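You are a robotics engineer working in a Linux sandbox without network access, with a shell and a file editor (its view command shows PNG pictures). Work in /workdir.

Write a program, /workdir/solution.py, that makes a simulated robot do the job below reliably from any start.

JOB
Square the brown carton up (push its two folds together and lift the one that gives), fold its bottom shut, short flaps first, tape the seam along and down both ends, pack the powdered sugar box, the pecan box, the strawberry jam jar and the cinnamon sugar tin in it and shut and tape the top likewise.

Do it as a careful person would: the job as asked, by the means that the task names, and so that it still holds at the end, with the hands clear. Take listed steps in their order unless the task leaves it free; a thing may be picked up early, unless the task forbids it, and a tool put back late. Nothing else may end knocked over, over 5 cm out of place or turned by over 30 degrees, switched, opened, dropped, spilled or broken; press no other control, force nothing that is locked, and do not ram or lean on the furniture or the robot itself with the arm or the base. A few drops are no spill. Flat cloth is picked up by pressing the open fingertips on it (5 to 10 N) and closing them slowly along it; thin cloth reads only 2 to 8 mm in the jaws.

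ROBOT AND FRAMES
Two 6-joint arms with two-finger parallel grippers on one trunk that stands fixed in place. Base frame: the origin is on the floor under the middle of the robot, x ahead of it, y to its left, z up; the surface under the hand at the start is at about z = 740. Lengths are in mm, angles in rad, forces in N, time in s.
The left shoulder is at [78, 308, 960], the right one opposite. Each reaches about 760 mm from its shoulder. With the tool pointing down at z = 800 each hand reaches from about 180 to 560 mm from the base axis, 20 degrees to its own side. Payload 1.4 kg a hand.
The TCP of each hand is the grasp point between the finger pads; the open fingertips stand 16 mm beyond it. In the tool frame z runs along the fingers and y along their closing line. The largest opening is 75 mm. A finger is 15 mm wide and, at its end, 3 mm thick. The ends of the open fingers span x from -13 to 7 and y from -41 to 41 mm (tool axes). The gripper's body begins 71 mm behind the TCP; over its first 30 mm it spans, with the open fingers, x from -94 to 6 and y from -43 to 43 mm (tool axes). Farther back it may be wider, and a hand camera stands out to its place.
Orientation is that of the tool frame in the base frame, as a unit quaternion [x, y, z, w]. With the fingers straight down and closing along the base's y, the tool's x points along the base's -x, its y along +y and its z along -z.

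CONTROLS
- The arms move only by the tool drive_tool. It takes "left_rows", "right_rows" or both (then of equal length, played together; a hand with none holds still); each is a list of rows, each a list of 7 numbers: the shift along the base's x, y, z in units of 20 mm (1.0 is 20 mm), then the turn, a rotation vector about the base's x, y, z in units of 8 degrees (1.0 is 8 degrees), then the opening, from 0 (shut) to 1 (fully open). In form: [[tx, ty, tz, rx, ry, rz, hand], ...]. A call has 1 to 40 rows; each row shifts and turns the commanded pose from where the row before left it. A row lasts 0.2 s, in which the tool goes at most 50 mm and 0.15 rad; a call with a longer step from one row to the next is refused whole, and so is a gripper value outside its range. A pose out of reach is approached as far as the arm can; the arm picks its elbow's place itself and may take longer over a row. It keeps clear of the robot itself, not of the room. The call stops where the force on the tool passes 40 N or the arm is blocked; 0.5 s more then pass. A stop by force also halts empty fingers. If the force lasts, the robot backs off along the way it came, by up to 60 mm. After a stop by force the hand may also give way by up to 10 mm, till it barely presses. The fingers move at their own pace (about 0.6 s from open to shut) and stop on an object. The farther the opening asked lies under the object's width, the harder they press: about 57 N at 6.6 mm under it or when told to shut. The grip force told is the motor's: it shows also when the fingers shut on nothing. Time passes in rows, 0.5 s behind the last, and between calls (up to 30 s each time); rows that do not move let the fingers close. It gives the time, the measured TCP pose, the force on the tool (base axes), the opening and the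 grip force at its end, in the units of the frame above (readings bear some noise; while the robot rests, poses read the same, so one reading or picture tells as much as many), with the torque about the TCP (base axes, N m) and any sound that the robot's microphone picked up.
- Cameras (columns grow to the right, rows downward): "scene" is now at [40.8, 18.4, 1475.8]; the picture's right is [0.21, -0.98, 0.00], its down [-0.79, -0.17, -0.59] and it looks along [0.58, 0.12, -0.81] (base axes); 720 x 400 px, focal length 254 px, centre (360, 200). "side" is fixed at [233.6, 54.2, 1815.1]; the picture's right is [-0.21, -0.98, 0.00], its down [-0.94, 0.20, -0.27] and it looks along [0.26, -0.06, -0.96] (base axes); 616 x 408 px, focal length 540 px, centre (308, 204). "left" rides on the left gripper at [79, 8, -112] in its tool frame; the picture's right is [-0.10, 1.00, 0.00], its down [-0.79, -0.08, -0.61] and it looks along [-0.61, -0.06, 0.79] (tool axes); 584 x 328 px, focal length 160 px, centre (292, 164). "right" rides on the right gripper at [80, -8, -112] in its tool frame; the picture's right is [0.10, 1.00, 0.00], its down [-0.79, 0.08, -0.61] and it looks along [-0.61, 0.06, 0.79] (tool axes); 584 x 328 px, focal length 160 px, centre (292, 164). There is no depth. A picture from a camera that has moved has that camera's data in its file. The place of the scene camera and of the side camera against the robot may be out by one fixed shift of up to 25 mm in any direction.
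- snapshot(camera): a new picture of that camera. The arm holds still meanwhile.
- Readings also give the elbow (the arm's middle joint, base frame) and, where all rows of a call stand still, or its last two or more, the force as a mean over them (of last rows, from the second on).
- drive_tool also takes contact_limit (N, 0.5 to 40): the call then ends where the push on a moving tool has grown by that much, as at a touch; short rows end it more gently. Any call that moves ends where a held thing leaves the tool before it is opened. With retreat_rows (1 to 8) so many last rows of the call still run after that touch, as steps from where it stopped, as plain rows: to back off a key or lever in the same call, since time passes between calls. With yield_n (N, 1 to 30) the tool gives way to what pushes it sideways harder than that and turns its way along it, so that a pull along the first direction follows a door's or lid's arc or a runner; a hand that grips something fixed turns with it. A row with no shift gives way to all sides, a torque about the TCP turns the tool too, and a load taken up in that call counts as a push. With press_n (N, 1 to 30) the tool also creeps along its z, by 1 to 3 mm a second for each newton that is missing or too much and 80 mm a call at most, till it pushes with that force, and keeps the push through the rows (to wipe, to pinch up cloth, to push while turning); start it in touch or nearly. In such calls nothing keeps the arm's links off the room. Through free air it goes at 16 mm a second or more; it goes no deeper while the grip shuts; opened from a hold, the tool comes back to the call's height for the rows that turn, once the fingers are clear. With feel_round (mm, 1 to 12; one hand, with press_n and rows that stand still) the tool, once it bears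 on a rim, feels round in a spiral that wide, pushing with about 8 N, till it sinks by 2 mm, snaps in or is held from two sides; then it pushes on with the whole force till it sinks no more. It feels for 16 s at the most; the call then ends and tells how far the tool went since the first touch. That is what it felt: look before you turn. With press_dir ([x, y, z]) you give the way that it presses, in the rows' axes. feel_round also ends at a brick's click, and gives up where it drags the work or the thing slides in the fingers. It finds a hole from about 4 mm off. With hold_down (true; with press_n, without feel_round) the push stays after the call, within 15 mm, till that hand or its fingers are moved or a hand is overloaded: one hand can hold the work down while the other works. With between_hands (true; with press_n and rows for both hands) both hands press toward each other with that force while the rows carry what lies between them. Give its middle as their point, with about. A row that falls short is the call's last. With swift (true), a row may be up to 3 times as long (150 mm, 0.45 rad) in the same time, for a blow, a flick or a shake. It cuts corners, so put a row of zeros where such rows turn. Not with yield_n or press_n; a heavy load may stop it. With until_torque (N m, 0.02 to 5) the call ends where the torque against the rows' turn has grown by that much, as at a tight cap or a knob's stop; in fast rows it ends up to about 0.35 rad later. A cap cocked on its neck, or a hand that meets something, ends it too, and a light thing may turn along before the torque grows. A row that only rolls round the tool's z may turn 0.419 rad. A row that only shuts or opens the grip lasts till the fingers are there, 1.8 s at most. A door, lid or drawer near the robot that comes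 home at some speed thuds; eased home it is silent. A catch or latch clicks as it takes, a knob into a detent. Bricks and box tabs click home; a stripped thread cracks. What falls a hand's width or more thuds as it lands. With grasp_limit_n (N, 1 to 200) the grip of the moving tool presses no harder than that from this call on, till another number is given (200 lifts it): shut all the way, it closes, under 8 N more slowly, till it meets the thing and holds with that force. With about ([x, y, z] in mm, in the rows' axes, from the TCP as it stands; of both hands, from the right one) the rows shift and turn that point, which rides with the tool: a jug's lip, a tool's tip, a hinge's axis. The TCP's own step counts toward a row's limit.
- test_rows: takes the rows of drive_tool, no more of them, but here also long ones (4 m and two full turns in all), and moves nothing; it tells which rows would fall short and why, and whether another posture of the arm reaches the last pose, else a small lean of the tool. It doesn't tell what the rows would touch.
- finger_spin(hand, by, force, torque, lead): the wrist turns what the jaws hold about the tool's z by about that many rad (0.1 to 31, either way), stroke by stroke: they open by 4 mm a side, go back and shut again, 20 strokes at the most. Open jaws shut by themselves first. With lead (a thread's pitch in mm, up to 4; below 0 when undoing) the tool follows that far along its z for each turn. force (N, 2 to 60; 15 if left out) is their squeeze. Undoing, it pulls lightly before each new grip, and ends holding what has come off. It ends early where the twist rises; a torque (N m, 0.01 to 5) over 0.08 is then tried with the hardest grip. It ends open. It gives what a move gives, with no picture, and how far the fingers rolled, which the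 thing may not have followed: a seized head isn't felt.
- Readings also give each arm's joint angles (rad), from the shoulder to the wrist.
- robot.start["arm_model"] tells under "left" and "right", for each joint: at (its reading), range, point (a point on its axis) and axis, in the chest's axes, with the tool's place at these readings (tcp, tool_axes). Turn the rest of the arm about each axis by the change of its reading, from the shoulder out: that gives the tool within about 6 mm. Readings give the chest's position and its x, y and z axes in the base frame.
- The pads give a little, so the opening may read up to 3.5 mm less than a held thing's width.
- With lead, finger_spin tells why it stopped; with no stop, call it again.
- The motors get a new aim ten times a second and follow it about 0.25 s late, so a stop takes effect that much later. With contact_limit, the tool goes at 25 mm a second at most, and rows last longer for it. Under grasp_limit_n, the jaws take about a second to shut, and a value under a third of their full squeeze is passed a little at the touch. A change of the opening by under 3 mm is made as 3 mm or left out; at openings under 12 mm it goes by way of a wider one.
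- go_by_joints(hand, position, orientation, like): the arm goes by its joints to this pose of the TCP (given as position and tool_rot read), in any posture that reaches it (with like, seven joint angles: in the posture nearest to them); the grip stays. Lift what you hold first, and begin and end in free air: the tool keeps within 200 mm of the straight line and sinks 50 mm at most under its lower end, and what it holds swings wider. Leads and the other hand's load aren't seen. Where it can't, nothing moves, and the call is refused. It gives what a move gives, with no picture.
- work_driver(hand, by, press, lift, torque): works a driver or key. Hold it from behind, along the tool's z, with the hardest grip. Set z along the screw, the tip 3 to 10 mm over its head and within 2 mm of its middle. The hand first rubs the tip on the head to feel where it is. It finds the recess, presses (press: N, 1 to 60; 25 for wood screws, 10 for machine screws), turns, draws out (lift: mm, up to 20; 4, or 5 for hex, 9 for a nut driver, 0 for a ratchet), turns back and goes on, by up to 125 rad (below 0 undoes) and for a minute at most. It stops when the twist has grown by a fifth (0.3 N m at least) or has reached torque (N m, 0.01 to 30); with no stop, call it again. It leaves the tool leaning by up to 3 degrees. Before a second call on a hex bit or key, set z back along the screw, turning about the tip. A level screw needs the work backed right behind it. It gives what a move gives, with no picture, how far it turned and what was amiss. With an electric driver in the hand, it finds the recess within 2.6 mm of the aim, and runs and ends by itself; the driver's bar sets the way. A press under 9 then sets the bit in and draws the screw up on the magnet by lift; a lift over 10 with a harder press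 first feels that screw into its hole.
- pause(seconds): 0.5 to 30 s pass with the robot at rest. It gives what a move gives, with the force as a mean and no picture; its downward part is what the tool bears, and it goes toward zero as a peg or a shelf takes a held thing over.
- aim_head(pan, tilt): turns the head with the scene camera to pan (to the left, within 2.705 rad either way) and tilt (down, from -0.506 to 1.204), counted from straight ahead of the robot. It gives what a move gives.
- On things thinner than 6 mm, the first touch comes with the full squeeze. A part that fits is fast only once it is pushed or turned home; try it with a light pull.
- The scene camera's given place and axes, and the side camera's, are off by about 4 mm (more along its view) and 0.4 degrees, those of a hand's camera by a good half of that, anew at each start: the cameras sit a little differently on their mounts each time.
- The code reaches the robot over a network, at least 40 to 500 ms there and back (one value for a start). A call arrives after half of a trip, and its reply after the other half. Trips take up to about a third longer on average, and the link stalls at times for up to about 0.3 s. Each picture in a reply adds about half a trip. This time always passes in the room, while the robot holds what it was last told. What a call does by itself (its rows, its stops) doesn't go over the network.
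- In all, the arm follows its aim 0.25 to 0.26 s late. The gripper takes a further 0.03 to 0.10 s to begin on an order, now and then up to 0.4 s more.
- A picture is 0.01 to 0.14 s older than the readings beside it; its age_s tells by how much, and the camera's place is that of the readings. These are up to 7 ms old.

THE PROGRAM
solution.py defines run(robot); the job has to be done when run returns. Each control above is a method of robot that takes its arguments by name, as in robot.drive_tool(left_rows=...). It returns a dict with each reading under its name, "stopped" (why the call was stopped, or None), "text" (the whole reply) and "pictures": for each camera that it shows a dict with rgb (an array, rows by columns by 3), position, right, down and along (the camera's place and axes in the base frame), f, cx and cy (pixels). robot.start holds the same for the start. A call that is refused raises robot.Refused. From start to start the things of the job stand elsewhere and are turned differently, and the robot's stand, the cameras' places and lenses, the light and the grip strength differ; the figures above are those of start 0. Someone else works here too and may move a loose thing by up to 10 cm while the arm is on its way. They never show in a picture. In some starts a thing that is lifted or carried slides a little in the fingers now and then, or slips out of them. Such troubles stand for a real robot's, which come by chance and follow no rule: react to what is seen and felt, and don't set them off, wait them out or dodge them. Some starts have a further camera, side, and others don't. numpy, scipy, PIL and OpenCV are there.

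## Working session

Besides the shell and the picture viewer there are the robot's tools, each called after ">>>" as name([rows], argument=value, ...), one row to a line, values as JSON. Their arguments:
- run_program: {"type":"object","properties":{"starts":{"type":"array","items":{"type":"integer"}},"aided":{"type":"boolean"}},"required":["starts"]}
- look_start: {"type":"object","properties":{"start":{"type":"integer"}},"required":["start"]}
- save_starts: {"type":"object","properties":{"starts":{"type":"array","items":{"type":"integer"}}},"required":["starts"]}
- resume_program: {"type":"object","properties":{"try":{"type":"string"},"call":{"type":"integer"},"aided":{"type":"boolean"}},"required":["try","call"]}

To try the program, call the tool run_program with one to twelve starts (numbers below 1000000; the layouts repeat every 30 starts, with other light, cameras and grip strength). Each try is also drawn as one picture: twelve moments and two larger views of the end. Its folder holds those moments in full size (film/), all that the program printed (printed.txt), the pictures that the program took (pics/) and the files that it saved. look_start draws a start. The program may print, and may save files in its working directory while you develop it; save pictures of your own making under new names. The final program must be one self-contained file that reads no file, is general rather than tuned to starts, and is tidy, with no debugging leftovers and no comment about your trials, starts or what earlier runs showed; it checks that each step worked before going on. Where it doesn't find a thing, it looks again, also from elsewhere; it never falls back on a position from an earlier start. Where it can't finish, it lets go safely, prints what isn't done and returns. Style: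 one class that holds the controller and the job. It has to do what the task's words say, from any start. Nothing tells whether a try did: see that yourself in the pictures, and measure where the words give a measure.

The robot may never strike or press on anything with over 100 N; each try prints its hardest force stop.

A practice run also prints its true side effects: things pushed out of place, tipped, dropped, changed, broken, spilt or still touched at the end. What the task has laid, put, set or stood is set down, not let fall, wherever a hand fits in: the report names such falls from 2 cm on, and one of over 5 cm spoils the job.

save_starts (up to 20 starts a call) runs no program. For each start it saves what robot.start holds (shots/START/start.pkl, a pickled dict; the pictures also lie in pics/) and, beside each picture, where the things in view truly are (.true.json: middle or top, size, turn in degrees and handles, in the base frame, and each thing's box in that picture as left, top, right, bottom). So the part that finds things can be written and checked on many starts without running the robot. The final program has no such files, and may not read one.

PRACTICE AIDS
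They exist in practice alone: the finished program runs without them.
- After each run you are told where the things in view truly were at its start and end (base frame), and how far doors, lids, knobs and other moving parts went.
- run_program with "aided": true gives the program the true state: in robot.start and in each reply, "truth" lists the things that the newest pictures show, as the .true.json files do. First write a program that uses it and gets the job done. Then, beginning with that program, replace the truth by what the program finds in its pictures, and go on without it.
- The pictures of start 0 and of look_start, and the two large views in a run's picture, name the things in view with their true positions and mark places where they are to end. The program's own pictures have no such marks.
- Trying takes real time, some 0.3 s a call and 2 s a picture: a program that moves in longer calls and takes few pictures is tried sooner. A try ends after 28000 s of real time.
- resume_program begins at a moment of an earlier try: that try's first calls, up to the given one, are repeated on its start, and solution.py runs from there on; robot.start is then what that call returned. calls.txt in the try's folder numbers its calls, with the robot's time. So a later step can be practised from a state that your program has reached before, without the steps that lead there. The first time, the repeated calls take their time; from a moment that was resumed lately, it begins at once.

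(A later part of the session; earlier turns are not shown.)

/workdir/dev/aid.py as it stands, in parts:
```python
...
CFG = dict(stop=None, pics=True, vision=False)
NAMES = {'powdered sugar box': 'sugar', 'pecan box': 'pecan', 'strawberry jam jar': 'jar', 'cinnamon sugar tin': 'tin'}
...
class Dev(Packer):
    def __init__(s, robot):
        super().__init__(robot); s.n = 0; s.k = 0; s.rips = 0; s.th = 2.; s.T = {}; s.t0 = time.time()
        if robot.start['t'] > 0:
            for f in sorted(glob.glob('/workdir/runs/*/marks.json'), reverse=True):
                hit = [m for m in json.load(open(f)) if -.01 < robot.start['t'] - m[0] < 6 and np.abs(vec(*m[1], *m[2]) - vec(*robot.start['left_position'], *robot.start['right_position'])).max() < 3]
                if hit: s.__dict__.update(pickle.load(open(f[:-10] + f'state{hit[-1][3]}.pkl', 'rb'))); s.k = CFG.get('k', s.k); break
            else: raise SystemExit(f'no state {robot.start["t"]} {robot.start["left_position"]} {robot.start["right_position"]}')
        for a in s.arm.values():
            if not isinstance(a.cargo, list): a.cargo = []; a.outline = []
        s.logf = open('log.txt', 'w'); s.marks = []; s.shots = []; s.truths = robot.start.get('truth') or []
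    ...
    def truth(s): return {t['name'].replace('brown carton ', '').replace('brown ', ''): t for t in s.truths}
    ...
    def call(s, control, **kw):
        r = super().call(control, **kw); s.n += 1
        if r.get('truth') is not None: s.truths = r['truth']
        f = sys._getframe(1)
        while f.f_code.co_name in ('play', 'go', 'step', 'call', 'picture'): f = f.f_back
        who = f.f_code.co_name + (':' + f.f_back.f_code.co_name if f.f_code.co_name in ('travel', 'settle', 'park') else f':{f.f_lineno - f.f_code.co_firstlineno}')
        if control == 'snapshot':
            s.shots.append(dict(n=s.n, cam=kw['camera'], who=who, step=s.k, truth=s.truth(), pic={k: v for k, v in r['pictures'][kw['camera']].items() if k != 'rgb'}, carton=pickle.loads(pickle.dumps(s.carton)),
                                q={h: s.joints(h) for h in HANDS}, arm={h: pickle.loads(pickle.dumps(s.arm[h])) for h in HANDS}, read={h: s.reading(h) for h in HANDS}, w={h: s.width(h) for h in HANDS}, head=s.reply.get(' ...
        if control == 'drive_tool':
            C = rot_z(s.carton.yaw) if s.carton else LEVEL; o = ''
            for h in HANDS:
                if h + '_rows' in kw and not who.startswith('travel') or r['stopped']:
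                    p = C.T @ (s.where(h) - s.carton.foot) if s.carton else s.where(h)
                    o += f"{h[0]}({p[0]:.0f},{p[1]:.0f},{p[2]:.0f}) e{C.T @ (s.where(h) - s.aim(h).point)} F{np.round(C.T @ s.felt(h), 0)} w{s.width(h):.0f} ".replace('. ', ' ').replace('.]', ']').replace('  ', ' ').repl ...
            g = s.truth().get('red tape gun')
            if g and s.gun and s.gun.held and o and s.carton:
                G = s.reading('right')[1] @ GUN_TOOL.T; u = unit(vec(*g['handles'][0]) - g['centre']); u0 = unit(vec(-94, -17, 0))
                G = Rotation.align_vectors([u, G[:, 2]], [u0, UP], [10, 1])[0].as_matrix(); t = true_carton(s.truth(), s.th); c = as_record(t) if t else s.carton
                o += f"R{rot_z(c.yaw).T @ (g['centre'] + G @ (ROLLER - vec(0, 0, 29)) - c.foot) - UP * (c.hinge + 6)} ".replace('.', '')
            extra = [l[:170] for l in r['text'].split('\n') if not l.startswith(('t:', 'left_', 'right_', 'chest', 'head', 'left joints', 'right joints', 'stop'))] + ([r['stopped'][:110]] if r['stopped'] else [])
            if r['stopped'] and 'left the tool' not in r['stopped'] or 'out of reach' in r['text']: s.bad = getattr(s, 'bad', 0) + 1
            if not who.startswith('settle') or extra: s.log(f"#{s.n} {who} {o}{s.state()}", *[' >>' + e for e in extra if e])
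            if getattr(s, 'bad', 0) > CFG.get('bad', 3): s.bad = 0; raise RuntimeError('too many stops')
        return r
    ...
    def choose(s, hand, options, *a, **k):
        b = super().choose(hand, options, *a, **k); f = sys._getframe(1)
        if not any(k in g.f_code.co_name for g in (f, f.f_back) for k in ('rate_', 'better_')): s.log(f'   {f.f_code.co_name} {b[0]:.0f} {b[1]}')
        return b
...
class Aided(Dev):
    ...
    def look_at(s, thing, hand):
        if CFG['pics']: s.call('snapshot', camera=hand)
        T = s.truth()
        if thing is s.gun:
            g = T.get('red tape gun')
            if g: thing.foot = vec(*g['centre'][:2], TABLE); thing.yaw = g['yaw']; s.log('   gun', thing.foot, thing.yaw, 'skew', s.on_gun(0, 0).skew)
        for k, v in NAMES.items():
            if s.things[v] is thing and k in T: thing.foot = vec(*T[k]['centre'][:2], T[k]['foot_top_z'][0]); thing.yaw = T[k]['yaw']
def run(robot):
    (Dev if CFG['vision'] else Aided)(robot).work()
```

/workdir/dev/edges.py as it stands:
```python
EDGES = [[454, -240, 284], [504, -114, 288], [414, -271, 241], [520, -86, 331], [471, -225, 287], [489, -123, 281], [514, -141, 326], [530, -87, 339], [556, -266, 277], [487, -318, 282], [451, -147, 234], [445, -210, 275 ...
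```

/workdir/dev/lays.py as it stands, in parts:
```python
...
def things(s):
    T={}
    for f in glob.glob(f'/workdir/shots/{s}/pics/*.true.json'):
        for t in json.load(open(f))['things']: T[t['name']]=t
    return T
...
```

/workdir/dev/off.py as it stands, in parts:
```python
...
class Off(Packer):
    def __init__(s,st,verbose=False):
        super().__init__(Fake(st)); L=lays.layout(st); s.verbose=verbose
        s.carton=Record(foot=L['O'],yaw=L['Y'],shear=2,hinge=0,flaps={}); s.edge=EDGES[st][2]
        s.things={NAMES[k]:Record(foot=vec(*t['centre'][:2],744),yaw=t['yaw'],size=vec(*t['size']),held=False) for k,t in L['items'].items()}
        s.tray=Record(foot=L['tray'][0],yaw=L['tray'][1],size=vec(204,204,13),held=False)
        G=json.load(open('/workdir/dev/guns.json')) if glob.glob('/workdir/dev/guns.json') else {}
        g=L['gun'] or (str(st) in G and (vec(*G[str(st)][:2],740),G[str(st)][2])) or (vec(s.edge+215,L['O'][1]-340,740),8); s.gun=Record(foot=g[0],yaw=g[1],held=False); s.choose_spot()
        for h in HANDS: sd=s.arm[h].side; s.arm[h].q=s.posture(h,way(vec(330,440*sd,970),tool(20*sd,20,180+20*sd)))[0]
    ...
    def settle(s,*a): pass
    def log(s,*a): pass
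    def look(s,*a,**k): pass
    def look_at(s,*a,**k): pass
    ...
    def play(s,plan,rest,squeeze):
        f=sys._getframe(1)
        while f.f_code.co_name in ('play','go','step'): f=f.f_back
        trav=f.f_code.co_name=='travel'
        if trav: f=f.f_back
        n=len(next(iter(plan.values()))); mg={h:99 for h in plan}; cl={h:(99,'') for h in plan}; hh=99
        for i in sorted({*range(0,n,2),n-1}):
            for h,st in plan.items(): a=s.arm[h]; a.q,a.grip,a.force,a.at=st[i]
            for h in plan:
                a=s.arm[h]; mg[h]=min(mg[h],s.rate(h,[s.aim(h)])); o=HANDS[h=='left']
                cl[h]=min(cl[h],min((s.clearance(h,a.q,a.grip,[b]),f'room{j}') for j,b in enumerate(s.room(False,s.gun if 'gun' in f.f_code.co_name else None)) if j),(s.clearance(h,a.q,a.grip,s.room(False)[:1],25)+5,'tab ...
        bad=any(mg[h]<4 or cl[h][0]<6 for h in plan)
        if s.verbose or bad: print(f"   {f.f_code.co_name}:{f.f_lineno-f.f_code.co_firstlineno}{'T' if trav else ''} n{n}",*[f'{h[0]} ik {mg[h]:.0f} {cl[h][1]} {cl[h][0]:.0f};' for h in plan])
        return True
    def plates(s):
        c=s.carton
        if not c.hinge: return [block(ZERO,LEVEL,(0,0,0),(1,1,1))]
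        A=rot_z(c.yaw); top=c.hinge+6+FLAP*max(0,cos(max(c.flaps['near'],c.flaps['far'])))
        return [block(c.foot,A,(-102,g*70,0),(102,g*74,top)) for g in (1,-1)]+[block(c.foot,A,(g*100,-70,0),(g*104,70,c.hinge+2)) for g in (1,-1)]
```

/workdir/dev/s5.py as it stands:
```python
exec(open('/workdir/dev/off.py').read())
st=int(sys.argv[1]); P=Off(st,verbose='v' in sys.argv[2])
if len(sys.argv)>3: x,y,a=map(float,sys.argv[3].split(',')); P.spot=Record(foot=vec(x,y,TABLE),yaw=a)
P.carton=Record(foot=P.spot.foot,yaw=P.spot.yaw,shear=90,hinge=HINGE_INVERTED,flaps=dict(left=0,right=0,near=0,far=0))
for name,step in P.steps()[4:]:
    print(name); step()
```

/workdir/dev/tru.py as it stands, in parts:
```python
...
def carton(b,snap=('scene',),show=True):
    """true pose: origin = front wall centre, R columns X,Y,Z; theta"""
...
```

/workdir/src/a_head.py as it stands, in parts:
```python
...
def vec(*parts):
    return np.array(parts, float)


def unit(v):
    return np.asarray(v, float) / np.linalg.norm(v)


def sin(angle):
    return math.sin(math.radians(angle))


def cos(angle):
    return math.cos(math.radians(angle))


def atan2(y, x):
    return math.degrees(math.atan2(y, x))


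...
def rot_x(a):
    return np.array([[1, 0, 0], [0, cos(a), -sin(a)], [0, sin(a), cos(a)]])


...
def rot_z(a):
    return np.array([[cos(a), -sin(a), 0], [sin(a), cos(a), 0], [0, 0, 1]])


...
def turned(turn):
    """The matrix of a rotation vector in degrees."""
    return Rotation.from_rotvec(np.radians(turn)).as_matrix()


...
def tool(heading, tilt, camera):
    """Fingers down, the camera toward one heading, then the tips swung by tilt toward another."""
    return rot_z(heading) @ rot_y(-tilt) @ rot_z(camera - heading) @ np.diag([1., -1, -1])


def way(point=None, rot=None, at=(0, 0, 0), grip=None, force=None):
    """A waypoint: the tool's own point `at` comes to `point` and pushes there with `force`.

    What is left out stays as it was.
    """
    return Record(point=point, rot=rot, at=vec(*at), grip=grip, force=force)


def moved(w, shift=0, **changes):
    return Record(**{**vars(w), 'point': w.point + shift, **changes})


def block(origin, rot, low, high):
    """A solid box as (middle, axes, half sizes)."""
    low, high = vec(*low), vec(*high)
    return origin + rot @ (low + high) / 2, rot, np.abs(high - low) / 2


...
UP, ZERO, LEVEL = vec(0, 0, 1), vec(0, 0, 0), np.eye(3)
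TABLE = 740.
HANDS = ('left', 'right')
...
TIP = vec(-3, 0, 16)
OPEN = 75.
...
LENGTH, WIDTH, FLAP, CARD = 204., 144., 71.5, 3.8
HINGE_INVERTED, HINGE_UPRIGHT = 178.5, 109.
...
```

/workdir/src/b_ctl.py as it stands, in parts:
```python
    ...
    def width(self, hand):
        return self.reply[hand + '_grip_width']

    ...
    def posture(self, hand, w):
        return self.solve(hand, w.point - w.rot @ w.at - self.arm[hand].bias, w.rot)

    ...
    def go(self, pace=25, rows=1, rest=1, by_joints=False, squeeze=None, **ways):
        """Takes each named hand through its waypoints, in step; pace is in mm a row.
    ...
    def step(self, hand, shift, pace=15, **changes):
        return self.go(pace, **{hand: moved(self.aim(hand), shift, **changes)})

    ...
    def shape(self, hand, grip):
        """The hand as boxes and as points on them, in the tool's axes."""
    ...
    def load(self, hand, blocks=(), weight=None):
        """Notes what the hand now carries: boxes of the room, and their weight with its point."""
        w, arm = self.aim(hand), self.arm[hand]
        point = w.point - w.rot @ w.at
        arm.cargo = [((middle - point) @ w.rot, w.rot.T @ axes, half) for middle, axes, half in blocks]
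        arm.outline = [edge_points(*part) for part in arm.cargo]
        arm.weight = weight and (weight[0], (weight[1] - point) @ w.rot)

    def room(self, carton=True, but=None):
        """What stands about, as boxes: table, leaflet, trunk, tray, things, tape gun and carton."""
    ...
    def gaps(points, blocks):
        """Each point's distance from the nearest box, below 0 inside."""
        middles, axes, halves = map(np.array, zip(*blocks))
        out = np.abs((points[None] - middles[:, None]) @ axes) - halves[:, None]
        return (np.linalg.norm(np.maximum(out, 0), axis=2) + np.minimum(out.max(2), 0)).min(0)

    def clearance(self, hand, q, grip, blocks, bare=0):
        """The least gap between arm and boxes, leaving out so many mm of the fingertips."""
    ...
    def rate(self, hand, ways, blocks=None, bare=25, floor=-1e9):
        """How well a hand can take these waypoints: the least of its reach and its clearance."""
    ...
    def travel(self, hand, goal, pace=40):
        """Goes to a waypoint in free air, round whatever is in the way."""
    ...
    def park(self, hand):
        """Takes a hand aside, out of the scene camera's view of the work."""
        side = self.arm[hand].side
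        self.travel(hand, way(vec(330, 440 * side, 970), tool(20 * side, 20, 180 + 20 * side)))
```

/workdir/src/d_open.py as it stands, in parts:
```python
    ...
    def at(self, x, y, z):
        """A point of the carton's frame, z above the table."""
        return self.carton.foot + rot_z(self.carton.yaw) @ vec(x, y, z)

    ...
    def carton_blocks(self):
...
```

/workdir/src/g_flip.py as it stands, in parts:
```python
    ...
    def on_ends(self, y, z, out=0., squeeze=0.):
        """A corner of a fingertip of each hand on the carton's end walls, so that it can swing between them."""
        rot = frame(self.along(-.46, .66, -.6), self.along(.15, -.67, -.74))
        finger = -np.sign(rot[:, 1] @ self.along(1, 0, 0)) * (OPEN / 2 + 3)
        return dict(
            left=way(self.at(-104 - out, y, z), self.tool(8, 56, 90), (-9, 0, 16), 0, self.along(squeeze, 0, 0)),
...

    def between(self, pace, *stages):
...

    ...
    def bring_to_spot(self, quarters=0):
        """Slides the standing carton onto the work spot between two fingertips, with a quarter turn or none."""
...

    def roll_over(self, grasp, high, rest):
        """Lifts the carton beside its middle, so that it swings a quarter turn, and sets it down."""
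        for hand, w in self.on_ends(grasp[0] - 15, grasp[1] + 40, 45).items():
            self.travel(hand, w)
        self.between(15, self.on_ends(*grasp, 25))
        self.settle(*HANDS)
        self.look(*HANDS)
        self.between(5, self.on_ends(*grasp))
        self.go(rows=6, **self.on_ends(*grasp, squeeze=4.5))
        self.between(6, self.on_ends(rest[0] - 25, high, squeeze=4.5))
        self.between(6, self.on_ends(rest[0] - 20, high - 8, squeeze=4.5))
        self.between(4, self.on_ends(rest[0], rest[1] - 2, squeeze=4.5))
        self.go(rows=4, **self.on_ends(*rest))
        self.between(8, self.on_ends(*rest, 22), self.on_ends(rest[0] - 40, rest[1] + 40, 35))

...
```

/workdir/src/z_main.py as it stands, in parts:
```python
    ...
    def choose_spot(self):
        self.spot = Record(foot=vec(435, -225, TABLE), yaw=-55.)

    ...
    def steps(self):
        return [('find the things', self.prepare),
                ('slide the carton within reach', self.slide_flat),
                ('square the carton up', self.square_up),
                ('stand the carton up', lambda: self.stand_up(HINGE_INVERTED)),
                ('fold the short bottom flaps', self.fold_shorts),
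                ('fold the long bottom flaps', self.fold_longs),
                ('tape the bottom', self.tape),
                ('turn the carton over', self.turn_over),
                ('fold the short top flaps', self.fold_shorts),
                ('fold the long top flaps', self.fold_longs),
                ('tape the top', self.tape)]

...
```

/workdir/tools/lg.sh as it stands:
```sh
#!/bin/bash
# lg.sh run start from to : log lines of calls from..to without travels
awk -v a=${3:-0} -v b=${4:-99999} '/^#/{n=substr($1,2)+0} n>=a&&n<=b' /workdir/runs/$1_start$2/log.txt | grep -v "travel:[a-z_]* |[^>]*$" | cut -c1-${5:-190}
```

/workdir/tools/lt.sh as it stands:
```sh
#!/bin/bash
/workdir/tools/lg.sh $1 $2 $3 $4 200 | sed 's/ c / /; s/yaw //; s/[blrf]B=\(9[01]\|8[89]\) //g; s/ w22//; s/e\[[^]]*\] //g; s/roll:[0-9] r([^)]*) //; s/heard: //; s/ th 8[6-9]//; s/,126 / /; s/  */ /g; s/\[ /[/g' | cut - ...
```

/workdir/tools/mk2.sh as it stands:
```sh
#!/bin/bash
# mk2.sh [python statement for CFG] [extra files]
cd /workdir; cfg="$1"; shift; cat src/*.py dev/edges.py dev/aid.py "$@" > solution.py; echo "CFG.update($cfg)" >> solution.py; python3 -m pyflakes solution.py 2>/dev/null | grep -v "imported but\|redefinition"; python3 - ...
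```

>>> resume_program(try="085_start0", call=267, aided=true)

```text
start 0: the program ran to its end; ended at 579 s after 35 calls; force stops 0; side effects: none; picture: runs/086_start0/film.png
truly, at the start (base frame, mm): brown carton middle [454.0, -240.0, 742.0], turned -102.0 degrees; powdered sugar box middle [575.0, 171.0, 762.0], turned -152.0 degrees; brown carton inside top [405.0, -230.0, 813.0], turned -102.0 degrees; pecan box middle [491.0, 125.0, 760.0], turned -152.0 degrees; strawberry jam jar middle [622.0, 85.0, 766.0], turned -152.0 degrees; cinnamon sugar tin middle [538.0, 39.0, 764.0], turned -152.0 degrees; brown carton front bottom flap middle [364.0, -221.0, 742.0], turned to 0.0 degrees (shut 90.0, open 0.0); brown carton left bottom flap middle [374.0, -193.0, 748.0], turned to 0.0 degrees (shut 90.0, open 0.0); brown carton back bottom flap middle [335.0, -358.0, 751.0], turned to 0.0 degrees (shut 90.0, open 0.0); brown carton left wall middle [460.0, -211.0, 748.0], turned to 2.0 degrees (shut 90.0, open 0.0); brown carton back wall middle [424.0, -377.0, 751.0], turned to 178.0 degrees (shut 90.0, open 0.0); brown carton left top flap middle [545.0, -229.0, 748.0], turned to 0.0 degrees (shut 90.0, open 0.0); brown carton front top flap middle [543.0, -260.0, 742.0], turned to 0.0 degrees (shut 90.0, open 0.0); yellow napkin middle [486.0, 499.0, 764.0], its own corners [[453.0, 529.0, 741.0], [474.0, 381.0, 745.0], [515.0, 525.0, 799.0], [494.0, 623.0, 729.0]], 22% lying open; brown carton back top flap middle [514.0, -396.0, 751.0], turned to 0.0 degrees (shut 90.0, open 0.0); red tape gun middle [509.0, -581.0, 769.0], turned 13.0 degrees
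truly, at the end (base frame, mm): brown carton middle [438.0, -227.0, 885.0], turned 119.0 degrees; powdered sugar box middle [575.0, 171.0, 762.0], turned -152.0 degrees; brown carton inside top [395.0, -252.0, 814.0], turned 119.0 degrees; pecan box middle [491.0, 125.0, 760.0], turned -152.0 degrees; strawberry jam jar middle [622.0, 85.0, 766.0], turned -152.0 degrees; cinnamon sugar tin middle [538.0, 39.0, 764.0], turned -152.0 degrees; brown carton left bottom flap middle [424.0, -308.0, 815.0], turned to 89.7 degrees (shut 90.0, open 0.0); brown carton front bottom flap middle [390.0, -255.0, 850.0], turned to 89.9 degrees (shut 90.0, open 0.0); brown carton left wall middle [487.0, -313.0, 813.0], turned to 87.2 degrees (shut 90.0, open 0.0); yellow napkin middle [486.0, 499.0, 764.0], its own corners [[453.0, 529.0, 741.0], [474.0, 381.0, 745.0], [515.0, 525.0, 799.0], [494.0, 623.0, 729.0]], 22% lying open; brown carton back bottom flap middle [386.0, -249.0, 777.0], turned to 89.8 degrees (shut 90.0, open 0.0); brown carton right bottom flap middle [359.0, -192.0, 812.0], turned to 89.7 degrees (shut 90.0, open 0.0); red tape gun middle [502.0, -574.0, 769.0], turned 23.0 degrees; brown carton left top flap middle [563.0, -270.0, 813.0], turned to 0.0 degrees (shut 90.0, open 0.0); brown carton front top flap middle [518.0, -183.0, 885.0], turned to 0.9 degrees (shut 90.0, open 0.0); brown carton back wall middle [435.0, -222.0, 742.0], turned to 92.8 degrees (shut 90.0, open 0.0)
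truly, parts that move: brown carton front bottom flap turns from 90 (shut) to 0 (open) degrees: 0 at the start, 0 to 90.3 on the way, 89.9 at the end; brown carton left bottom flap turns from 90 (shut) to 0 (open) degrees: 0 at the start, 0 to 90.1 on the way, 89.7 at the end; brown carton back bottom flap turns from 90 (shut) to 0 (open) degrees: 0 at the start, 0 to 90.3 on the way, 89.8 at the end; brown carton left wall turns from 90 (shut) to 0 (open) degrees: 2 at the start, 2 to 87.3 on the way, 87.2 at the end; brown carton back wall turns from 90 (shut) to 0 (open) degrees: 178 at the start, 92.7 to 178 on the way, 92.8 at the end; brown carton left top flap turns from 90 (shut) to 0 (open) degrees: 0 at the start, 0 to 0 on the way, 0 at the end; brown carton front top flap turns from 90 (shut) to 0 (open) degrees: 0 at the start, 0 to 6.3 on the way, 0.9 at the end; brown carton back top flap turns from 90 (shut) to 0 (open) degrees: 0 at the start, 0 to 1.3 on the way, 1.3 at the end
7@267 end@302 real 31s | c 437,-225,73 yaw -61 th 87 bB=90 fB=90 lB=90 rB=90
```

```bash
cd /workdir; tools/lt.sh 086 0 128 400 | sed 's/ rB=90//' | head -90
```

```text
#270 between:1 l(-131,-39,89) F[0 0 1] w0 r(130,-41,89) F[0 0 0] w75 | 438,-219 -51
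#276 between:1 l(-105,-40,89) F[0 0 1] w0 r(105,-42,88) F[0 0 0] w75 | 438,-219 -50
#277 roll_over:8 l(-103,-40,93) F[3 0 1] w0 r(100,-43,89) F[-4 0 0] w74 | 439,-221,127 -50
#278 between:1 l(-106,-57,156) F[4 0 1] w0 r(99,-62,159) F[-4 0 0] w74 | 401,-251,95 -54 up [-1, 59, 81]
#279 between:1 l(-104,-54,152) F[4 0 1] w0 r(100,-58,153) F[-4 1 0] w74 | 403,-251,92 -53 up [0, 59, 81]
#280 between:1 l(-101,-36,116) F[3 0 1] w0 r(102,-29,127) F[-5 0 -4] w74 | 420,-238,90 -53 th 94 up [0, 76, 65]
#281 roll_over:12 l(-104,-34,114) F[-1 0 1] w0 r(109,-35,121) F[-1 1 -2] w75 | 455,-216,58 -60 th 93
#282 between:1 l(-140,-73,152) F[0 0 0] w0 r(141,-74,151) F[0 0 0] w75 | 455,-216,58 -60 th 93
#286 between:1 l(-131,-37,55) F[0 0 0] w0 r(129,-39,55) F[0 0 0] w75 | 454,-216,58 -60 th 93
#293 between:1 l(-105,-36,55) F[-1 0 1] w0 r(105,-38,55) F[-1 1 -1] w75 | 455,-215,58 -60 th 93
#294 roll_over:8 l(-102,-37,60) F[2 0 1] w0 r(100,-40,55) F[-4 1 0] w74 | 460,-212,58 -64 th 93
#295 between:1 l(-105,-38,143) F[2 -1 2] w0 r(99,-47,138) F[-4 1 0] w74 | 425,-233,85 -64 up [-11, -2, -99]
#296 between:1 l(-101,-39,140) F[4 0 0] w0 r(103,-40,133) F[-5 1 0] w74 | 429,-235,83 -62 up [-9, -1, -100]
#297 between:1 l(-103,-17,96) F[2 -1 2] w0 r(101,-21,98) F[-5 2 -3] w74 | 437,-225,73 -61
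#298 roll_over:12 l(-106,-15,93) F[-1 -1 1] w0 r(108,-19,97) F[-1 1 -2] w75 | 437,-225,73 -61
#299 between:1 l(-140,-56,135) F[-2 -1 1] w0 r(139,-59,133) F[0 0 0] w75 | 437,-224,73 -61
```

```bash
cd /workdir; python3 - <<'E'
s=open('src/g_flip.py').read()
i=s.index('    def roll_over(')
s=s[:i]+'''    def roll_over(self, grasp, high, arc):
        """Lifts the carton below its middle, so that it swings over, and rolls it down on its edge."""
        for hand, w in self.on_ends(grasp[0] - 15, grasp[1] + 45, 45).items():
            self.travel(hand, w)
        self.between(15, self.on_ends(*grasp, 25))
        self.settle(*HANDS)
        self.look(*HANDS)
        self.between(5, self.on_ends(*grasp))
        self.go(rows=6, **self.on_ends(*grasp, squeeze=4.5))
        self.between(6, self.on_ends(*high, squeeze=4.5))
        for stop in arc:
            self.between(4, self.on_ends(*stop, squeeze=4.5))
        self.go(rows=4, **self.on_ends(*arc[-1]))
        self.between(8, self.on_ends(*arc[-1], 22), self.on_ends(-40, 130, 35))
        self.carton.hinge, self.carton.flaps = HINGE_UPRIGHT, dict(left=0, right=0, near=0, far=0)
        for hand in HANDS:
            self.park(hand)
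        self.look()

    def turn_over(self):
        for _ in range(4):
            if self.carton.hinge == HINGE_UPRIGHT:
                return
            if self.carton.hinge:
                self.roll_over((-22, 84), (-70, 158), ((-66, 135), (-40, 130), (-10, 119), (22, 98)))
            else:
                self.roll_over((-37, 58), (-45, 142), ((-35, 115), (-16, 92)))
        raise RuntimeError('the carton does not stand on its bottom')
'''
open('src/g_flip.py','w').write(s)
open('src/h_pack.py','w').write('''
    # ------------------------------------------------------------------ packing

    @staticmethod
    def on_thing(thing, rot, up=0., foot=None, wider=22.):
        """The fingertips round the top of a thing, where it is or with its foot elsewhere."""
        point = (thing.foot if foot is None else foot) + UP * (thing.size[2] - 14 + up)
        return way(point, rot, TIP, min(OPEN, thing.size[0] + wider), ZERO)

    def choose_take(self, thing, foot=None, yaw=None):
        """The right hand on a thing, tilted as it has to be inside the carton."""
        yaw = thing.yaw if yaw is None else yaw
        wanted = self.carton.yaw + 90 - 90 * thing.end
        cameras = [wanted + by for by in (0, 25, -25, 50, -50)] if thing.round else [yaw + 90, yaw - 90]
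        options = ((camera, [self.on_thing(thing, tool(camera, 22, camera), up, foot) for up in (0, 60)])
                   for camera in cameras)
        return self.choose('right', options, self.room(but=thing), bare=0, enough=9)

    def choose_fetch(self, thing):
        """The left hand on a thing, as nearly upright as its reach allows."""
        outward = atan2(*(thing.foot - self.arm['left'].base)[1::-1])
        cameras = [outward + by for by in (180, 135, -135, 90, -90)] if thing.round else [thing.yaw + 90, thing.yaw - 90]
        tilts = [(tilt, square) for tilt in (0, 12, 24, 34) for square in (True, False)]
        rots = [tool(camera + 180 * (cos(camera - outward) < 0) if square else outward, tilt, camera)
                for tilt, square in sorted(tilts, key=lambda t: t[0] * (2 - t[1])) for camera in cameras]
        options = ((None, [self.on_thing(thing, rot, up) for up in (0, 60)]) for rot in rots)
        return self.choose('left', options, self.room(but=thing), bare=0, enough=9)

    def choose_relay(self, thing, rot):
        """A free place on the table where the left hand can set a thing for the right one."""
        blocks, best = self.room(but=thing), (-1e9, None, None)
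        places = [vec(x, y, TABLE) for x in np.arange(self.edge + 55, 500, 25) for y in range(-110, 91, 25)]
        for foot in sorted(places, key=lambda p: np.linalg.norm(p[:2] - (360, 0))):
            if self.gaps(foot[None] + UP * 5, blocks[1:])[0] < 58:
                continue
            for turn in sorted(range(-120, 121, 20), key=abs):
                worth = self.rate('left', [self.on_thing(thing, rot_z(turn) @ rot, up, foot) for up in (0, 60)],
                                  blocks, 0, best[0])
                if worth > best[0]:
                    worth = min(worth, self.choose_take(thing, foot, thing.yaw + turn)[0])
                if worth > best[0]:
                    best = (worth, foot, turn)
                if worth >= 9:
                    return best
        return best

    def pick(self, hand, thing, choice):
        """Grips a thing lightly and lifts it; looks again on the way, as it may have been moved."""
        self.travel(hand, choice(thing)[2][1])
        self.settle(hand)
        self.look_at(thing, hand)
        low, above = choice(thing)[2]
        self.go(10, **{hand: [above, moved(low, UP * 25)]})
        self.go(6, **{hand: low})
        self.settle(hand)
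        self.go(rows=7, squeeze=18, **{hand: way(grip=0)})
        thing.held = True
        self.load(hand, [block(thing.foot, rot_z(thing.yaw), thing.size * vec(-.5, -.5, 0), thing.size * vec(.5, .5, 1))],
                  (1.2, thing.foot))
        self.go(10, **{hand: moved(low, UP * 60, grip=0)})
        self.log('   width', self.width(hand), thing.size)
        return low.rot

    def relay(self, thing):
        """Brings a thing within the right hand's reach."""
        rot = self.pick('left', thing, self.choose_fetch)
        _, foot, turn = self.choose_relay(thing, rot)
        low = self.on_thing(thing, rot_z(turn) @ rot, 0, foot)
        self.travel('left', moved(low, UP * 50, grip=0), 25)
        self.go(8, left=moved(low, UP * 12, grip=0))
        self.settle('left')
        self.go(3, left=[moved(low, -3 * UP, grip=0), way(force=-2 * UP)])
        self.load('left')
        self.go(rows=4, left=way(grip=low.grip, force=ZERO))
        self.go(12, left=moved(low, UP * 60))
        thing.held, thing.foot, thing.yaw = False, foot, thing.yaw + turn
        self.park('left')

    def in_carton(self, thing, up, out, lean, wider=None):
        """The right hand over a thing's place in the carton, its camera high enough to clear the flaps."""
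        camera = 90 - 90 * thing.end
        rot = rot_z(self.carton.yaw) @ rot_x(lean) @ tool(camera, 22, camera)
        w = self.on_thing(thing, rot, up, self.at(44 * thing.end, out * thing.row, 4), wider or 0)
        return moved(w, grip=0 if wider is None else w.grip)

    def pack_thing(self, thing):
        if self.choose_take(thing)[0] < 6:
            self.relay(thing)
        self.pick('right', thing, self.choose_take)
        self.travel('right', self.in_carton(thing, 200, 0, 12), 25)
        self.settle('right')
        self.look('right')
        lean = 12 * thing.row
        self.go(7, right=[self.in_carton(thing, 195, 0, 12), self.in_carton(thing, 130, 0, 3),
                          self.in_carton(thing, 75, 12, lean / 2)])
        self.go(5, right=[self.in_carton(thing, 50, 34, lean), self.in_carton(thing, 12, 35, lean)])
        self.load('right')
        self.go(rows=4, right=self.in_carton(thing, 12, 35, lean, 11))
        self.go(7, right=[self.in_carton(thing, *stop, 11) for stop in
                          ((45, 33, lean), (75, 12, lean / 2), (130, 0, 3), (190, 0, 12))])
        self.look('right')

    def pack(self):
        self.bring_to_spot()
        for hand in HANDS:
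            self.park(hand)
        for name, end, row in (('sugar', -1, 1), ('pecan', -1, -1), ('jar', 1, 1), ('tin', 1, -1)):
            thing = self.things[name]
            thing.end, thing.row, thing.round = end, row, end > 0
            self.pack_thing(thing)
''')
s=open('src/z_main.py').read()
s=s.replace("                ('fold the short top","                ('pack the things', self.pack),\n                ('fold the short top")
open('src/z_main.py','w').write(s)
s=open('dev/off.py').read()
s=s.replace("s.room(False,s.gun if 'gun' in f.f_code.co_name else None)","s.room(False,s.gun if 'gun' in f.f_code.co_name else f.f_locals.get('thing'))")
s=s.replace("(102,g*74,top)) for g in (1,-1)]+[block(c.foot,A,(g*100,-70,0),(g*104,70,c.hinge+2))","(102,g*74,top-6)) for g in (1,-1)]+[block(c.foot,A,(g*100,-70,0),(g*104,70,c.hinge+2+FLAP*(c.flaps['left']+c.flaps['right']<5)*('pack' in s.stage)))")
s=s.replace("0 if trav else 30),'carton')","0 if trav or 'pack_thing'==f.f_code.co_name else 30),'carton')").replace("s.verbose=verbose","s.verbose=verbose; s.stage=''")
s=s.replace("(s.clearance(h,a.q,a.grip,[b])","(s.clearance(h,a.q,max(a.grip,50*bool(a.cargo)),[b])").replace("(s.clearance(h,a.q,a.grip,s.carton_blocks()","(s.clearance(h,a.q,max(a.grip,50*bool(a.cargo)),s.carton_blocks()")
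open('dev/off.py','w').write(s)
s=open('dev/s5.py').read()
s=s.replace("for name,step in P.steps()[4:]:\n    print(name); step()","a,b=map(int,sys.argv[4].split(',')) if len(sys.argv)>4 else (4,99)\nif a>7: P.carton.hinge=HINGE_UPRIGHT\nfor name,step in P.steps()[a:b]:\n    print(name); P.stage=name; step()")
open('dev/s5.py','w').write(s)
E
time python3 dev/s5.py 0 q 435,-225,-62 8,9
```

```text
pack the things
   bring_to_spot:6T n15 r ik 45 carton -7;
   between:1 n7 l ik 47 carton 14; r ik 46 carton -2;
   bring_to_spot:12 n4 l ik 57 carton 14; r ik 51 carton -2;
   between:1 n1 l ik 57 carton 14; r ik 51 carton -2;
   let_go:4 n9 l ik 42 carton 14; r ik 37 carton -2;
   pick:9 n7 l ik 29 room1 -1;
   pick:13 n6 l ik 24 room3 1;
   pack_thing:10 n15 r ik 50 carton -4;
   pack_thing:12 n4 r ik 54 carton -4;
   pack_thing:13 n29 r ik 25 carton -2;
   pick:13 n6 l ik 19 room3 1;
   pack_thing:10 n15 r ik 29 carton -4;
   pack_thing:12 n4 r ik 38 carton -4;
   pack_thing:13 n29 r ik 26 carton -3;
   pick:2T n14 l ik 37 room1 -2;
   pick:6 n5 l ik 37 room1 -2;
   pick:7 n5 l ik 39 room1 -2;
   pick:9 n7 l ik 40 room1 -5;
   pick:13 n6 l ik 37 room1 -2;
   pack_thing:10 n15 r ik 30 carton -2;
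   pack_thing:12 n4 r ik 31 carton -2;
   pack_thing:13 n29 r ik 29 carton -2;
   pick:13 n6 l ik 28 room3 1;
   pack_thing:10 n15 r ik 30 carton -3;
   pack_thing:12 n4 r ik 30 carton -3;
   pack_thing:13 n29 r ik 29 carton -2;
real	0m3.551s
user	0m3.445s
sys	0m0.104s
```

```bash
cd /workdir; sed -i 's/self.at(44 \* thing.end, out/self.at(51 * thing.end, out/' src/h_pack.py; cat > /tmp/a.py <<'E'
exec(open('/workdir/dev/off.py').read())
P=Off(0); P.stage='pack'; P.carton=Record(foot=vec(435,-225,TABLE),yaw=-62,shear=90,hinge=HINGE_UPRIGHT,flaps=dict(left=0,right=0,near=0,far=0))
for name,end,row in (('sugar',-1,1),('pecan',-1,-1),('jar',1,1),('tin',1,-1)):
  t=P.things[name]; t.end,t.row,t.round=end,row,end>0
  r=P.choose_fetch(t); print(name,r[0],r[2][0].rot[:,2]*100,r[2][0].rot[:,0]*100)
  for up,out,lean in ((195,0,12),(130,0,3),(75,12,6*row),(50,30,12*row),(12,31,12*row),(12,33,14*row),(12,31,9*row)):
    w=P.in_carton(t,up,out,lean,6); q,m=P.posture('right',w)
    print('   ',up,out,lean,round(m),[round(P.clearance('right',q,w.grip,[b])) for b in P.plates()])
E
python3 /tmp/a.py
```

```text
sugar 8.874233740756722 [ 19. -36. -91.] [-43.  81. -41.]
    195 0 12 16 [59, 51, 81, 54]
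    130 0 3 19 [32, 27, 38, 40]
    75 12 6 33 [14, 24, 23, 40]
    50 30 12 37 [1, 28, 19, 28]
    12 31 12 37 [0, 27, 3, -1]
    12 33 14 38 [0, 24, 3, -1]
    12 31 9 36 [-2, 35, 3, -1]
pecan 9.018803319652989 [   0.    0. -100.] [-47.  88.   0.]
    195 0 12 17 [56, 49, 78, 51]
    130 0 3 20 [31, 24, 37, 40]
    75 12 -6 20 [24, 14, 23, 40]
    50 30 -12 19 [29, 1, 18, 28]
    12 31 -12 26 [27, 0, 3, -1]
    12 33 -14 23 [24, 0, 3, -1]
    12 31 -9 29 [35, -2, 3, -1]
jar -1.72505995416293 [ 52. -20. -83.] [36. 93.  0.]
    195 0 12 18 [65, 57, 59, 89]
    130 0 3 19 [34, 30, 40, 42]
    75 12 6 19 [14, 25, 40, 23]
    50 30 12 19 [1, 29, 39, 23]
    12 31 12 19 [0, 29, 4, 5]
    12 33 14 19 [0, 25, 2, 4]
    12 31 9 19 [-2, 35, 6, 5]
tin 12.95608863864436 [ 36. -19. -91.] [-80.  44. -41.]
    195 0 12 18 [60, 51, 56, 85]
    130 0 3 19 [30, 25, 40, 40]
    75 12 -6 19 [23, 13, 40, 23]
    50 30 -12 19 [30, 1, 32, 21]
    12 31 -12 19 [28, 0, -1, 4]
    12 33 -14 19 [25, 0, -1, 4]
    12 31 -9 19 [36, -2, -1, 4]
```

```bash
cd /workdir; cat > /tmp/a.py <<'E'
exec(open('/workdir/dev/off.py').read())
from scipy.optimize import differential_evolution as de
P=Off(0); P.stage='pack'; P.carton=Record(foot=vec(0,0,0),yaw=0,shear=90,hinge=HINGE_UPRIGHT,flaps=dict(left=0,right=0,near=0,far=0))
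B=P.plates()
np.set_printoptions(precision=1)
for name in ('sugar','pecan','jar','tin'):
 t=P.things[name]; rnd=name in('jar','tin')
 for up in (12,5):
  def f(p):
    tilt,lean,yaw,X,Y=p
    L=rot_x(lean)@rot_z(-yaw); rot=L@tool(180,tilt,180); tip=vec(X,Y,4+t.size[2]-12+up)
    pts=tip+(P.shape('right',t.size[0]+8)[1]-TIP)@rot.T
    if rnd: loc=np.array([[t.size[0]/2*cos(a),t.size[0]/2*sin(a),z] for a in range(0,360,20) for z in (12,12-t.size[2])])
    else: loc=np.array(list(product((-t.size[1]/2,t.size[1]/2),(-t.size[0]/2,t.size[0]/2),(12,12-t.size[2]))))
    it=tip+loc@L.T
    return -min(P.gaps(pts,B).min(),P.gaps(it,B).min()+2,it[:,1].min()+6,-it[:,0].max()+8)
  r=de(f,[(10,35),(0,15),(0,30),(-75,-30),(20,45)],seed=1,maxiter=40,popsize=10,polish=False); print(name,up,round(-r.fun,1),r.x)
E
python3 /tmp/a.py
```

```text
sugar 12 5.8 [ 29.    8.8   6.1 -74.5  30.6]
sugar 5 5.0 [ 20.4   7.8   3.  -55.5  27.5]
pecan 12 5.4 [ 26.5  13.1   0.5 -70.9  25.9]
pecan 5 5.8 [ 19.8  10.9   0.4 -70.2  26.1]
jar 12 8.5 [ 26.5   9.9   5.4 -64.6  29.1]
jar 5 5.7 [ 15.    9.1   1.1 -42.5  26.2]
tin 12 7.0 [ 25.5   7.7  10.3 -63.   29.8]
tin 5 5.9 [ 18.9  14.4   0.5 -68.2  29.2]
```

```bash
cd /workdir; python3 - <<'E'
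s=open('src/h_pack.py').read()
s=s.replace("tool(camera, 22, camera), up, foot)","tool(camera, 24, camera), up, foot)")
s=s.replace("""        rot = rot_z(self.carton.yaw) @ rot_x(lean) @ tool(camera, 22, camera)
        w = self.on_thing(thing, rot, up, self.at(51 * thing.end, out * thing.row, 4), wider or 0)""","""        rot = rot_z(self.carton.yaw) @ rot_x(lean) @ rot_z(out / 6 * thing.row * thing.end) @ tool(camera, 24, camera)
        w = self.on_thing(thing, rot, up, self.at(53 * thing.end, out * thing.row, 4), wider or 0)""")
s=s.replace("lean = 12 * thing.row","lean = 9 * thing.row").replace("50, 34, lean","50, 30, lean").replace("12, 35, lean","11, 30, lean").replace("(45, 33, lean)","(45, 29, lean)").replace("thing.size[2] - 14 + up","thing.size[2] - 13 + up")
s=s.replace("(180, 135, -135, 90, -90)]","(180, 150, -150, 120, -120, 90, -90)]").replace("for tilt in (0, 12, 24, 34)","for tilt in (0, 12, 22, 30, 38)")
s=s.replace("""        _, foot, turn = self.choose_relay""","""        rot = turned(np.cross(rot[:, 1], unit(rot[:, 1] * (1, 1, 0))) * 58) @ rot
        _, foot, turn = self.choose_relay""")
s=s.replace("        self.bring_to_spot()\n        for hand in HANDS:\n            self.park(hand)\n","        self.centre_open()\n")
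open('src/h_pack.py','w').write(s)
s=open('src/g_flip.py').read()
s=s.replace('''    def roll_over(self, grasp, high, arc):
        """Lifts the carton below its middle, so that it swings over, and rolls it down on its edge."""
        for hand, w in self.on_ends(grasp[0] - 15, grasp[1] + 45, 45).items():
            self.travel(hand, w)
        self.between(15, self.on_ends(*grasp, 25))
        self.settle(*HANDS)
        self.look(*HANDS)
        self.between(5, self.on_ends(*grasp))
        self.go(rows=6, **self.on_ends(*grasp, squeeze=4.5))
''','''    def take_ends(self, y, z):
        for hand, w in self.on_ends(y - 15, z + 45, 45).items():
            self.travel(hand, w)
        self.between(15, self.on_ends(y, z, 25))
        self.settle(*HANDS)
        self.look(*HANDS)
        self.between(5, self.on_ends(y, z))
        self.go(rows=6, **self.on_ends(y, z, squeeze=4.5))

    def leave_ends(self, y, z):
        self.go(rows=4, **self.on_ends(y, z))
        self.between(8, self.on_ends(y, z, 22), self.on_ends(-40, 130, 35))
        for hand in HANDS:
            self.park(hand)
        self.look()

    def centre_open(self):
        """Slides the open carton back to the work spot if it has strayed."""
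        def stray():
            return self.spot.foot - self.carton.foot, self.spot.yaw - self.carton.yaw

        if np.linalg.norm(stray()[0]) > 18 or abs(stray()[1]) > 5:
            self.take_ends(0, self.carton.hinge - 30)
            self.carton.foot, self.carton.yaw = self.spot.foot, self.spot.yaw
            self.between(4, self.on_ends(0, self.carton.hinge - 30, squeeze=4.5))
            self.leave_ends(0, self.carton.hinge - 30)

    def roll_over(self, grasp, high, arc):
        """Lifts the carton below its middle, so that it swings over, and rolls it down on its edge."""
        self.take_ends(*grasp)
''')
s=s.replace('''        self.go(rows=4, **self.on_ends(*arc[-1]))
        self.between(8, self.on_ends(*arc[-1], 22), self.on_ends(-40, 130, 35))
        self.carton.hinge, self.carton.flaps = HINGE_UPRIGHT, dict(left=0, right=0, near=0, far=0)
        for hand in HANDS:
            self.park(hand)
        self.look()
''','''        self.carton.hinge, self.carton.flaps = HINGE_UPRIGHT, dict(left=0, right=0, near=0, far=0)
        self.leave_ends(*arc[-1])
''')
open('src/g_flip.py','w').write(s)
s=open('src/z_main.py').read()
s=s.replace("yaw=-55.","yaw=-61.")
open('src/z_main.py','w').write(s)
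s=open('dev/aid.py').read()
s=s.replace("s.k = CFG.get('k', s.k); break","s.k = CFG.get('k', s.k); s.choose_spot(); break")
s=s.replace("""        if thing is s.gun:
""","""        if thing is not s.gun: s.log('   at', thing.foot)
        if thing is s.gun:
""")
s=s.replace("""            extra = [l""","""            for k, v in NAMES.items():
                t = s.truth().get(k)
                if t and v in s.things and hasattr(s.things[v], 'row') and s.things[v] is [x for x in s.things.values() if hasattr(x, 'row')][-1]: o += f"{v}{C.T @ (vec(*t['centre']) - s.carton.foot)} h{t['foot_top_z'][0] - 740:.0f},{t['foot_top_z'][1] - t['foot_top_z'][0]:.0f} ".replace('.', '')
            extra = [l""")
open('dev/aid.py','w').write(s)
E
python3 dev/s5.py 0 q 435,-225,-61 8,9 | grep -v room1;  tools/mk2.sh "stop=9,pics=True"
```

```text
pack the things
   pick:13 n6 l ik 31 room3 1;
   pack_thing:10 n15 r ik 48 carton -0;
   pack_thing:12 n4 r ik 55 carton -0;
   pack_thing:13 n28 r ik 24 carton 1;
   pick:13 n6 l ik 19 room3 1;
   pack_thing:10 n15 r ik 28 carton -0;
   pack_thing:12 n4 r ik 37 carton -0;
   pack_thing:13 n27 r ik 25 carton 0;
   pack_thing:10 n15 r ik 19 carton 1;
   pack_thing:12 n4 r ik 19 carton 1;
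   pack_thing:13 n28 r ik 19 carton 3;
   pick:13 n6 l ik 24 room3 1;
   pack_thing:10 n15 r ik 31 carton -1;
   pack_thing:12 n4 r ik 36 carton 0;
   pack_thing:13 n27 r ik 27 carton 2;
```

>>> resume_program(try="085_start0", call=267, aided=true)

```text
start 0: the program ran to its end; ended at 915 s after 189 calls; force stops 1, the hardest at 40 N; side effects: pecan box was let fall 4 cm into its place; picture: runs/087_start0/film.png
truly, at the start (base frame, mm): brown carton middle [454.0, -240.0, 742.0], turned -102.0 degrees; powdered sugar box middle [575.0, 171.0, 762.0], turned -152.0 degrees; brown carton inside top [405.0, -230.0, 813.0], turned -102.0 degrees; pecan box middle [491.0, 125.0, 760.0], turned -152.0 degrees; strawberry jam jar middle [622.0, 85.0, 766.0], turned -152.0 degrees; cinnamon sugar tin middle [538.0, 39.0, 764.0], turned -152.0 degrees; brown carton front bottom flap middle [364.0, -221.0, 742.0], turned to 0.0 degrees (shut 90.0, open 0.0); brown carton left bottom flap middle [374.0, -193.0, 748.0], turned to 0.0 degrees (shut 90.0, open 0.0); brown carton back bottom flap middle [335.0, -358.0, 751.0], turned to 0.0 degrees (shut 90.0, open 0.0); brown carton left wall middle [460.0, -211.0, 748.0], turned to 2.0 degrees (shut 90.0, open 0.0); brown carton back wall middle [424.0, -377.0, 751.0], turned to 178.0 degrees (shut 90.0, open 0.0); brown carton left top flap middle [545.0, -229.0, 748.0], turned to 0.0 degrees (shut 90.0, open 0.0); brown carton front top flap middle [543.0, -260.0, 742.0], turned to 0.0 degrees (shut 90.0, open 0.0); yellow napkin middle [486.0, 499.0, 764.0], its own corners [[453.0, 529.0, 741.0], [474.0, 381.0, 745.0], [515.0, 525.0, 799.0], [494.0, 623.0, 729.0]], 22% lying open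; brown carton back top flap middle [514.0, -396.0, 751.0], turned to 0.0 degrees (shut 90.0, open 0.0); red tape gun middle [509.0, -581.0, 769.0], turned 13.0 degrees
truly, at the end (base frame, mm): brown carton middle [392.0, -218.0, 798.0], turned 103.0 degrees; powdered sugar box middle [342.0, 59.0, 758.0], turned 167.0 degrees; brown carton inside top [462.0, -202.0, 748.0], turned 103.0 degrees; pecan box middle [466.0, -154.0, 763.0], turned 18.0 degrees; strawberry jam jar middle [513.0, -232.0, 769.0], turned 136.0 degrees; cinnamon sugar tin middle [462.0, -248.0, 775.0], turned 110.0 degrees; brown carton left top flap middle [485.0, -299.0, 885.0], turned to -1.4 degrees (shut 90.0, open 0.0); brown carton front top flap middle [393.0, -218.0, 890.0], turned to -0.5 degrees (shut 90.0, open 0.0); brown carton back top flap middle [532.0, -180.0, 889.0], turned to -1.3 degrees (shut 90.0, open 0.0); brown carton right top flap middle [440.0, -99.0, 885.0], turned to -0.0 degrees (shut 90.0, open 0.0); brown carton left wall middle [484.0, -298.0, 798.0], turned to 87.2 degrees (shut 90.0, open 0.0); brown carton back wall middle [531.0, -180.0, 797.0], turned to 92.8 degrees (shut 90.0, open 0.0); brown carton left bottom flap middle [474.0, -264.0, 746.0], turned to 89.7 degrees (shut 90.0, open 0.0); brown carton right wall middle [440.0, -100.0, 798.0], turned to 87.2 degrees (shut 90.0, open 0.0); brown carton front bottom flap middle [427.0, -210.0, 742.0], turned to 89.8 degrees (shut 90.0, open 0.0); brown carton back bottom flap middle [496.0, -188.0, 742.0], turned to 89.7 degrees (shut 90.0, open 0.0)
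truly, parts that move: brown carton front bottom flap turns from 90 (shut) to 0 (open) degrees: 0 at the start, 0 to 90 on the way, 89.8 at the end; brown carton left bottom flap turns from 90 (shut) to 0 (open) degrees: 0 at the start, 0 to 89.7 on the way, 89.7 at the end; brown carton back bottom flap turns from 90 (shut) to 0 (open) degrees: 0 at the start, 0 to 89.9 on the way, 89.7 at the end; brown carton left wall turns from 90 (shut) to 0 (open) degrees: 2 at the start, 2 to 87.2 on the way, 87.2 at the end; brown carton back wall turns from 90 (shut) to 0 (open) degrees: 178 at the start, 92.8 to 178 on the way, 92.8 at the end; brown carton left top flap turns from 90 (shut) to 0 (open) degrees: 0 at the start, -1.4 to 0 on the way, -1.4 at the end; brown carton front top flap turns from 90 (shut) to 0 (open) degrees: 0 at the start, -0.5 to 0.9 on the way, -0.5 at the end; brown carton back top flap turns from 90 (shut) to 0 (open) degrees: 0 at the start, -6.2 to 7.9 on the way, -1.3 at the end
7@267 8@286 end@456 real 202s | c 462,-199,58 yaw -77 th 93 bB=90 fB=90 lB=90
```

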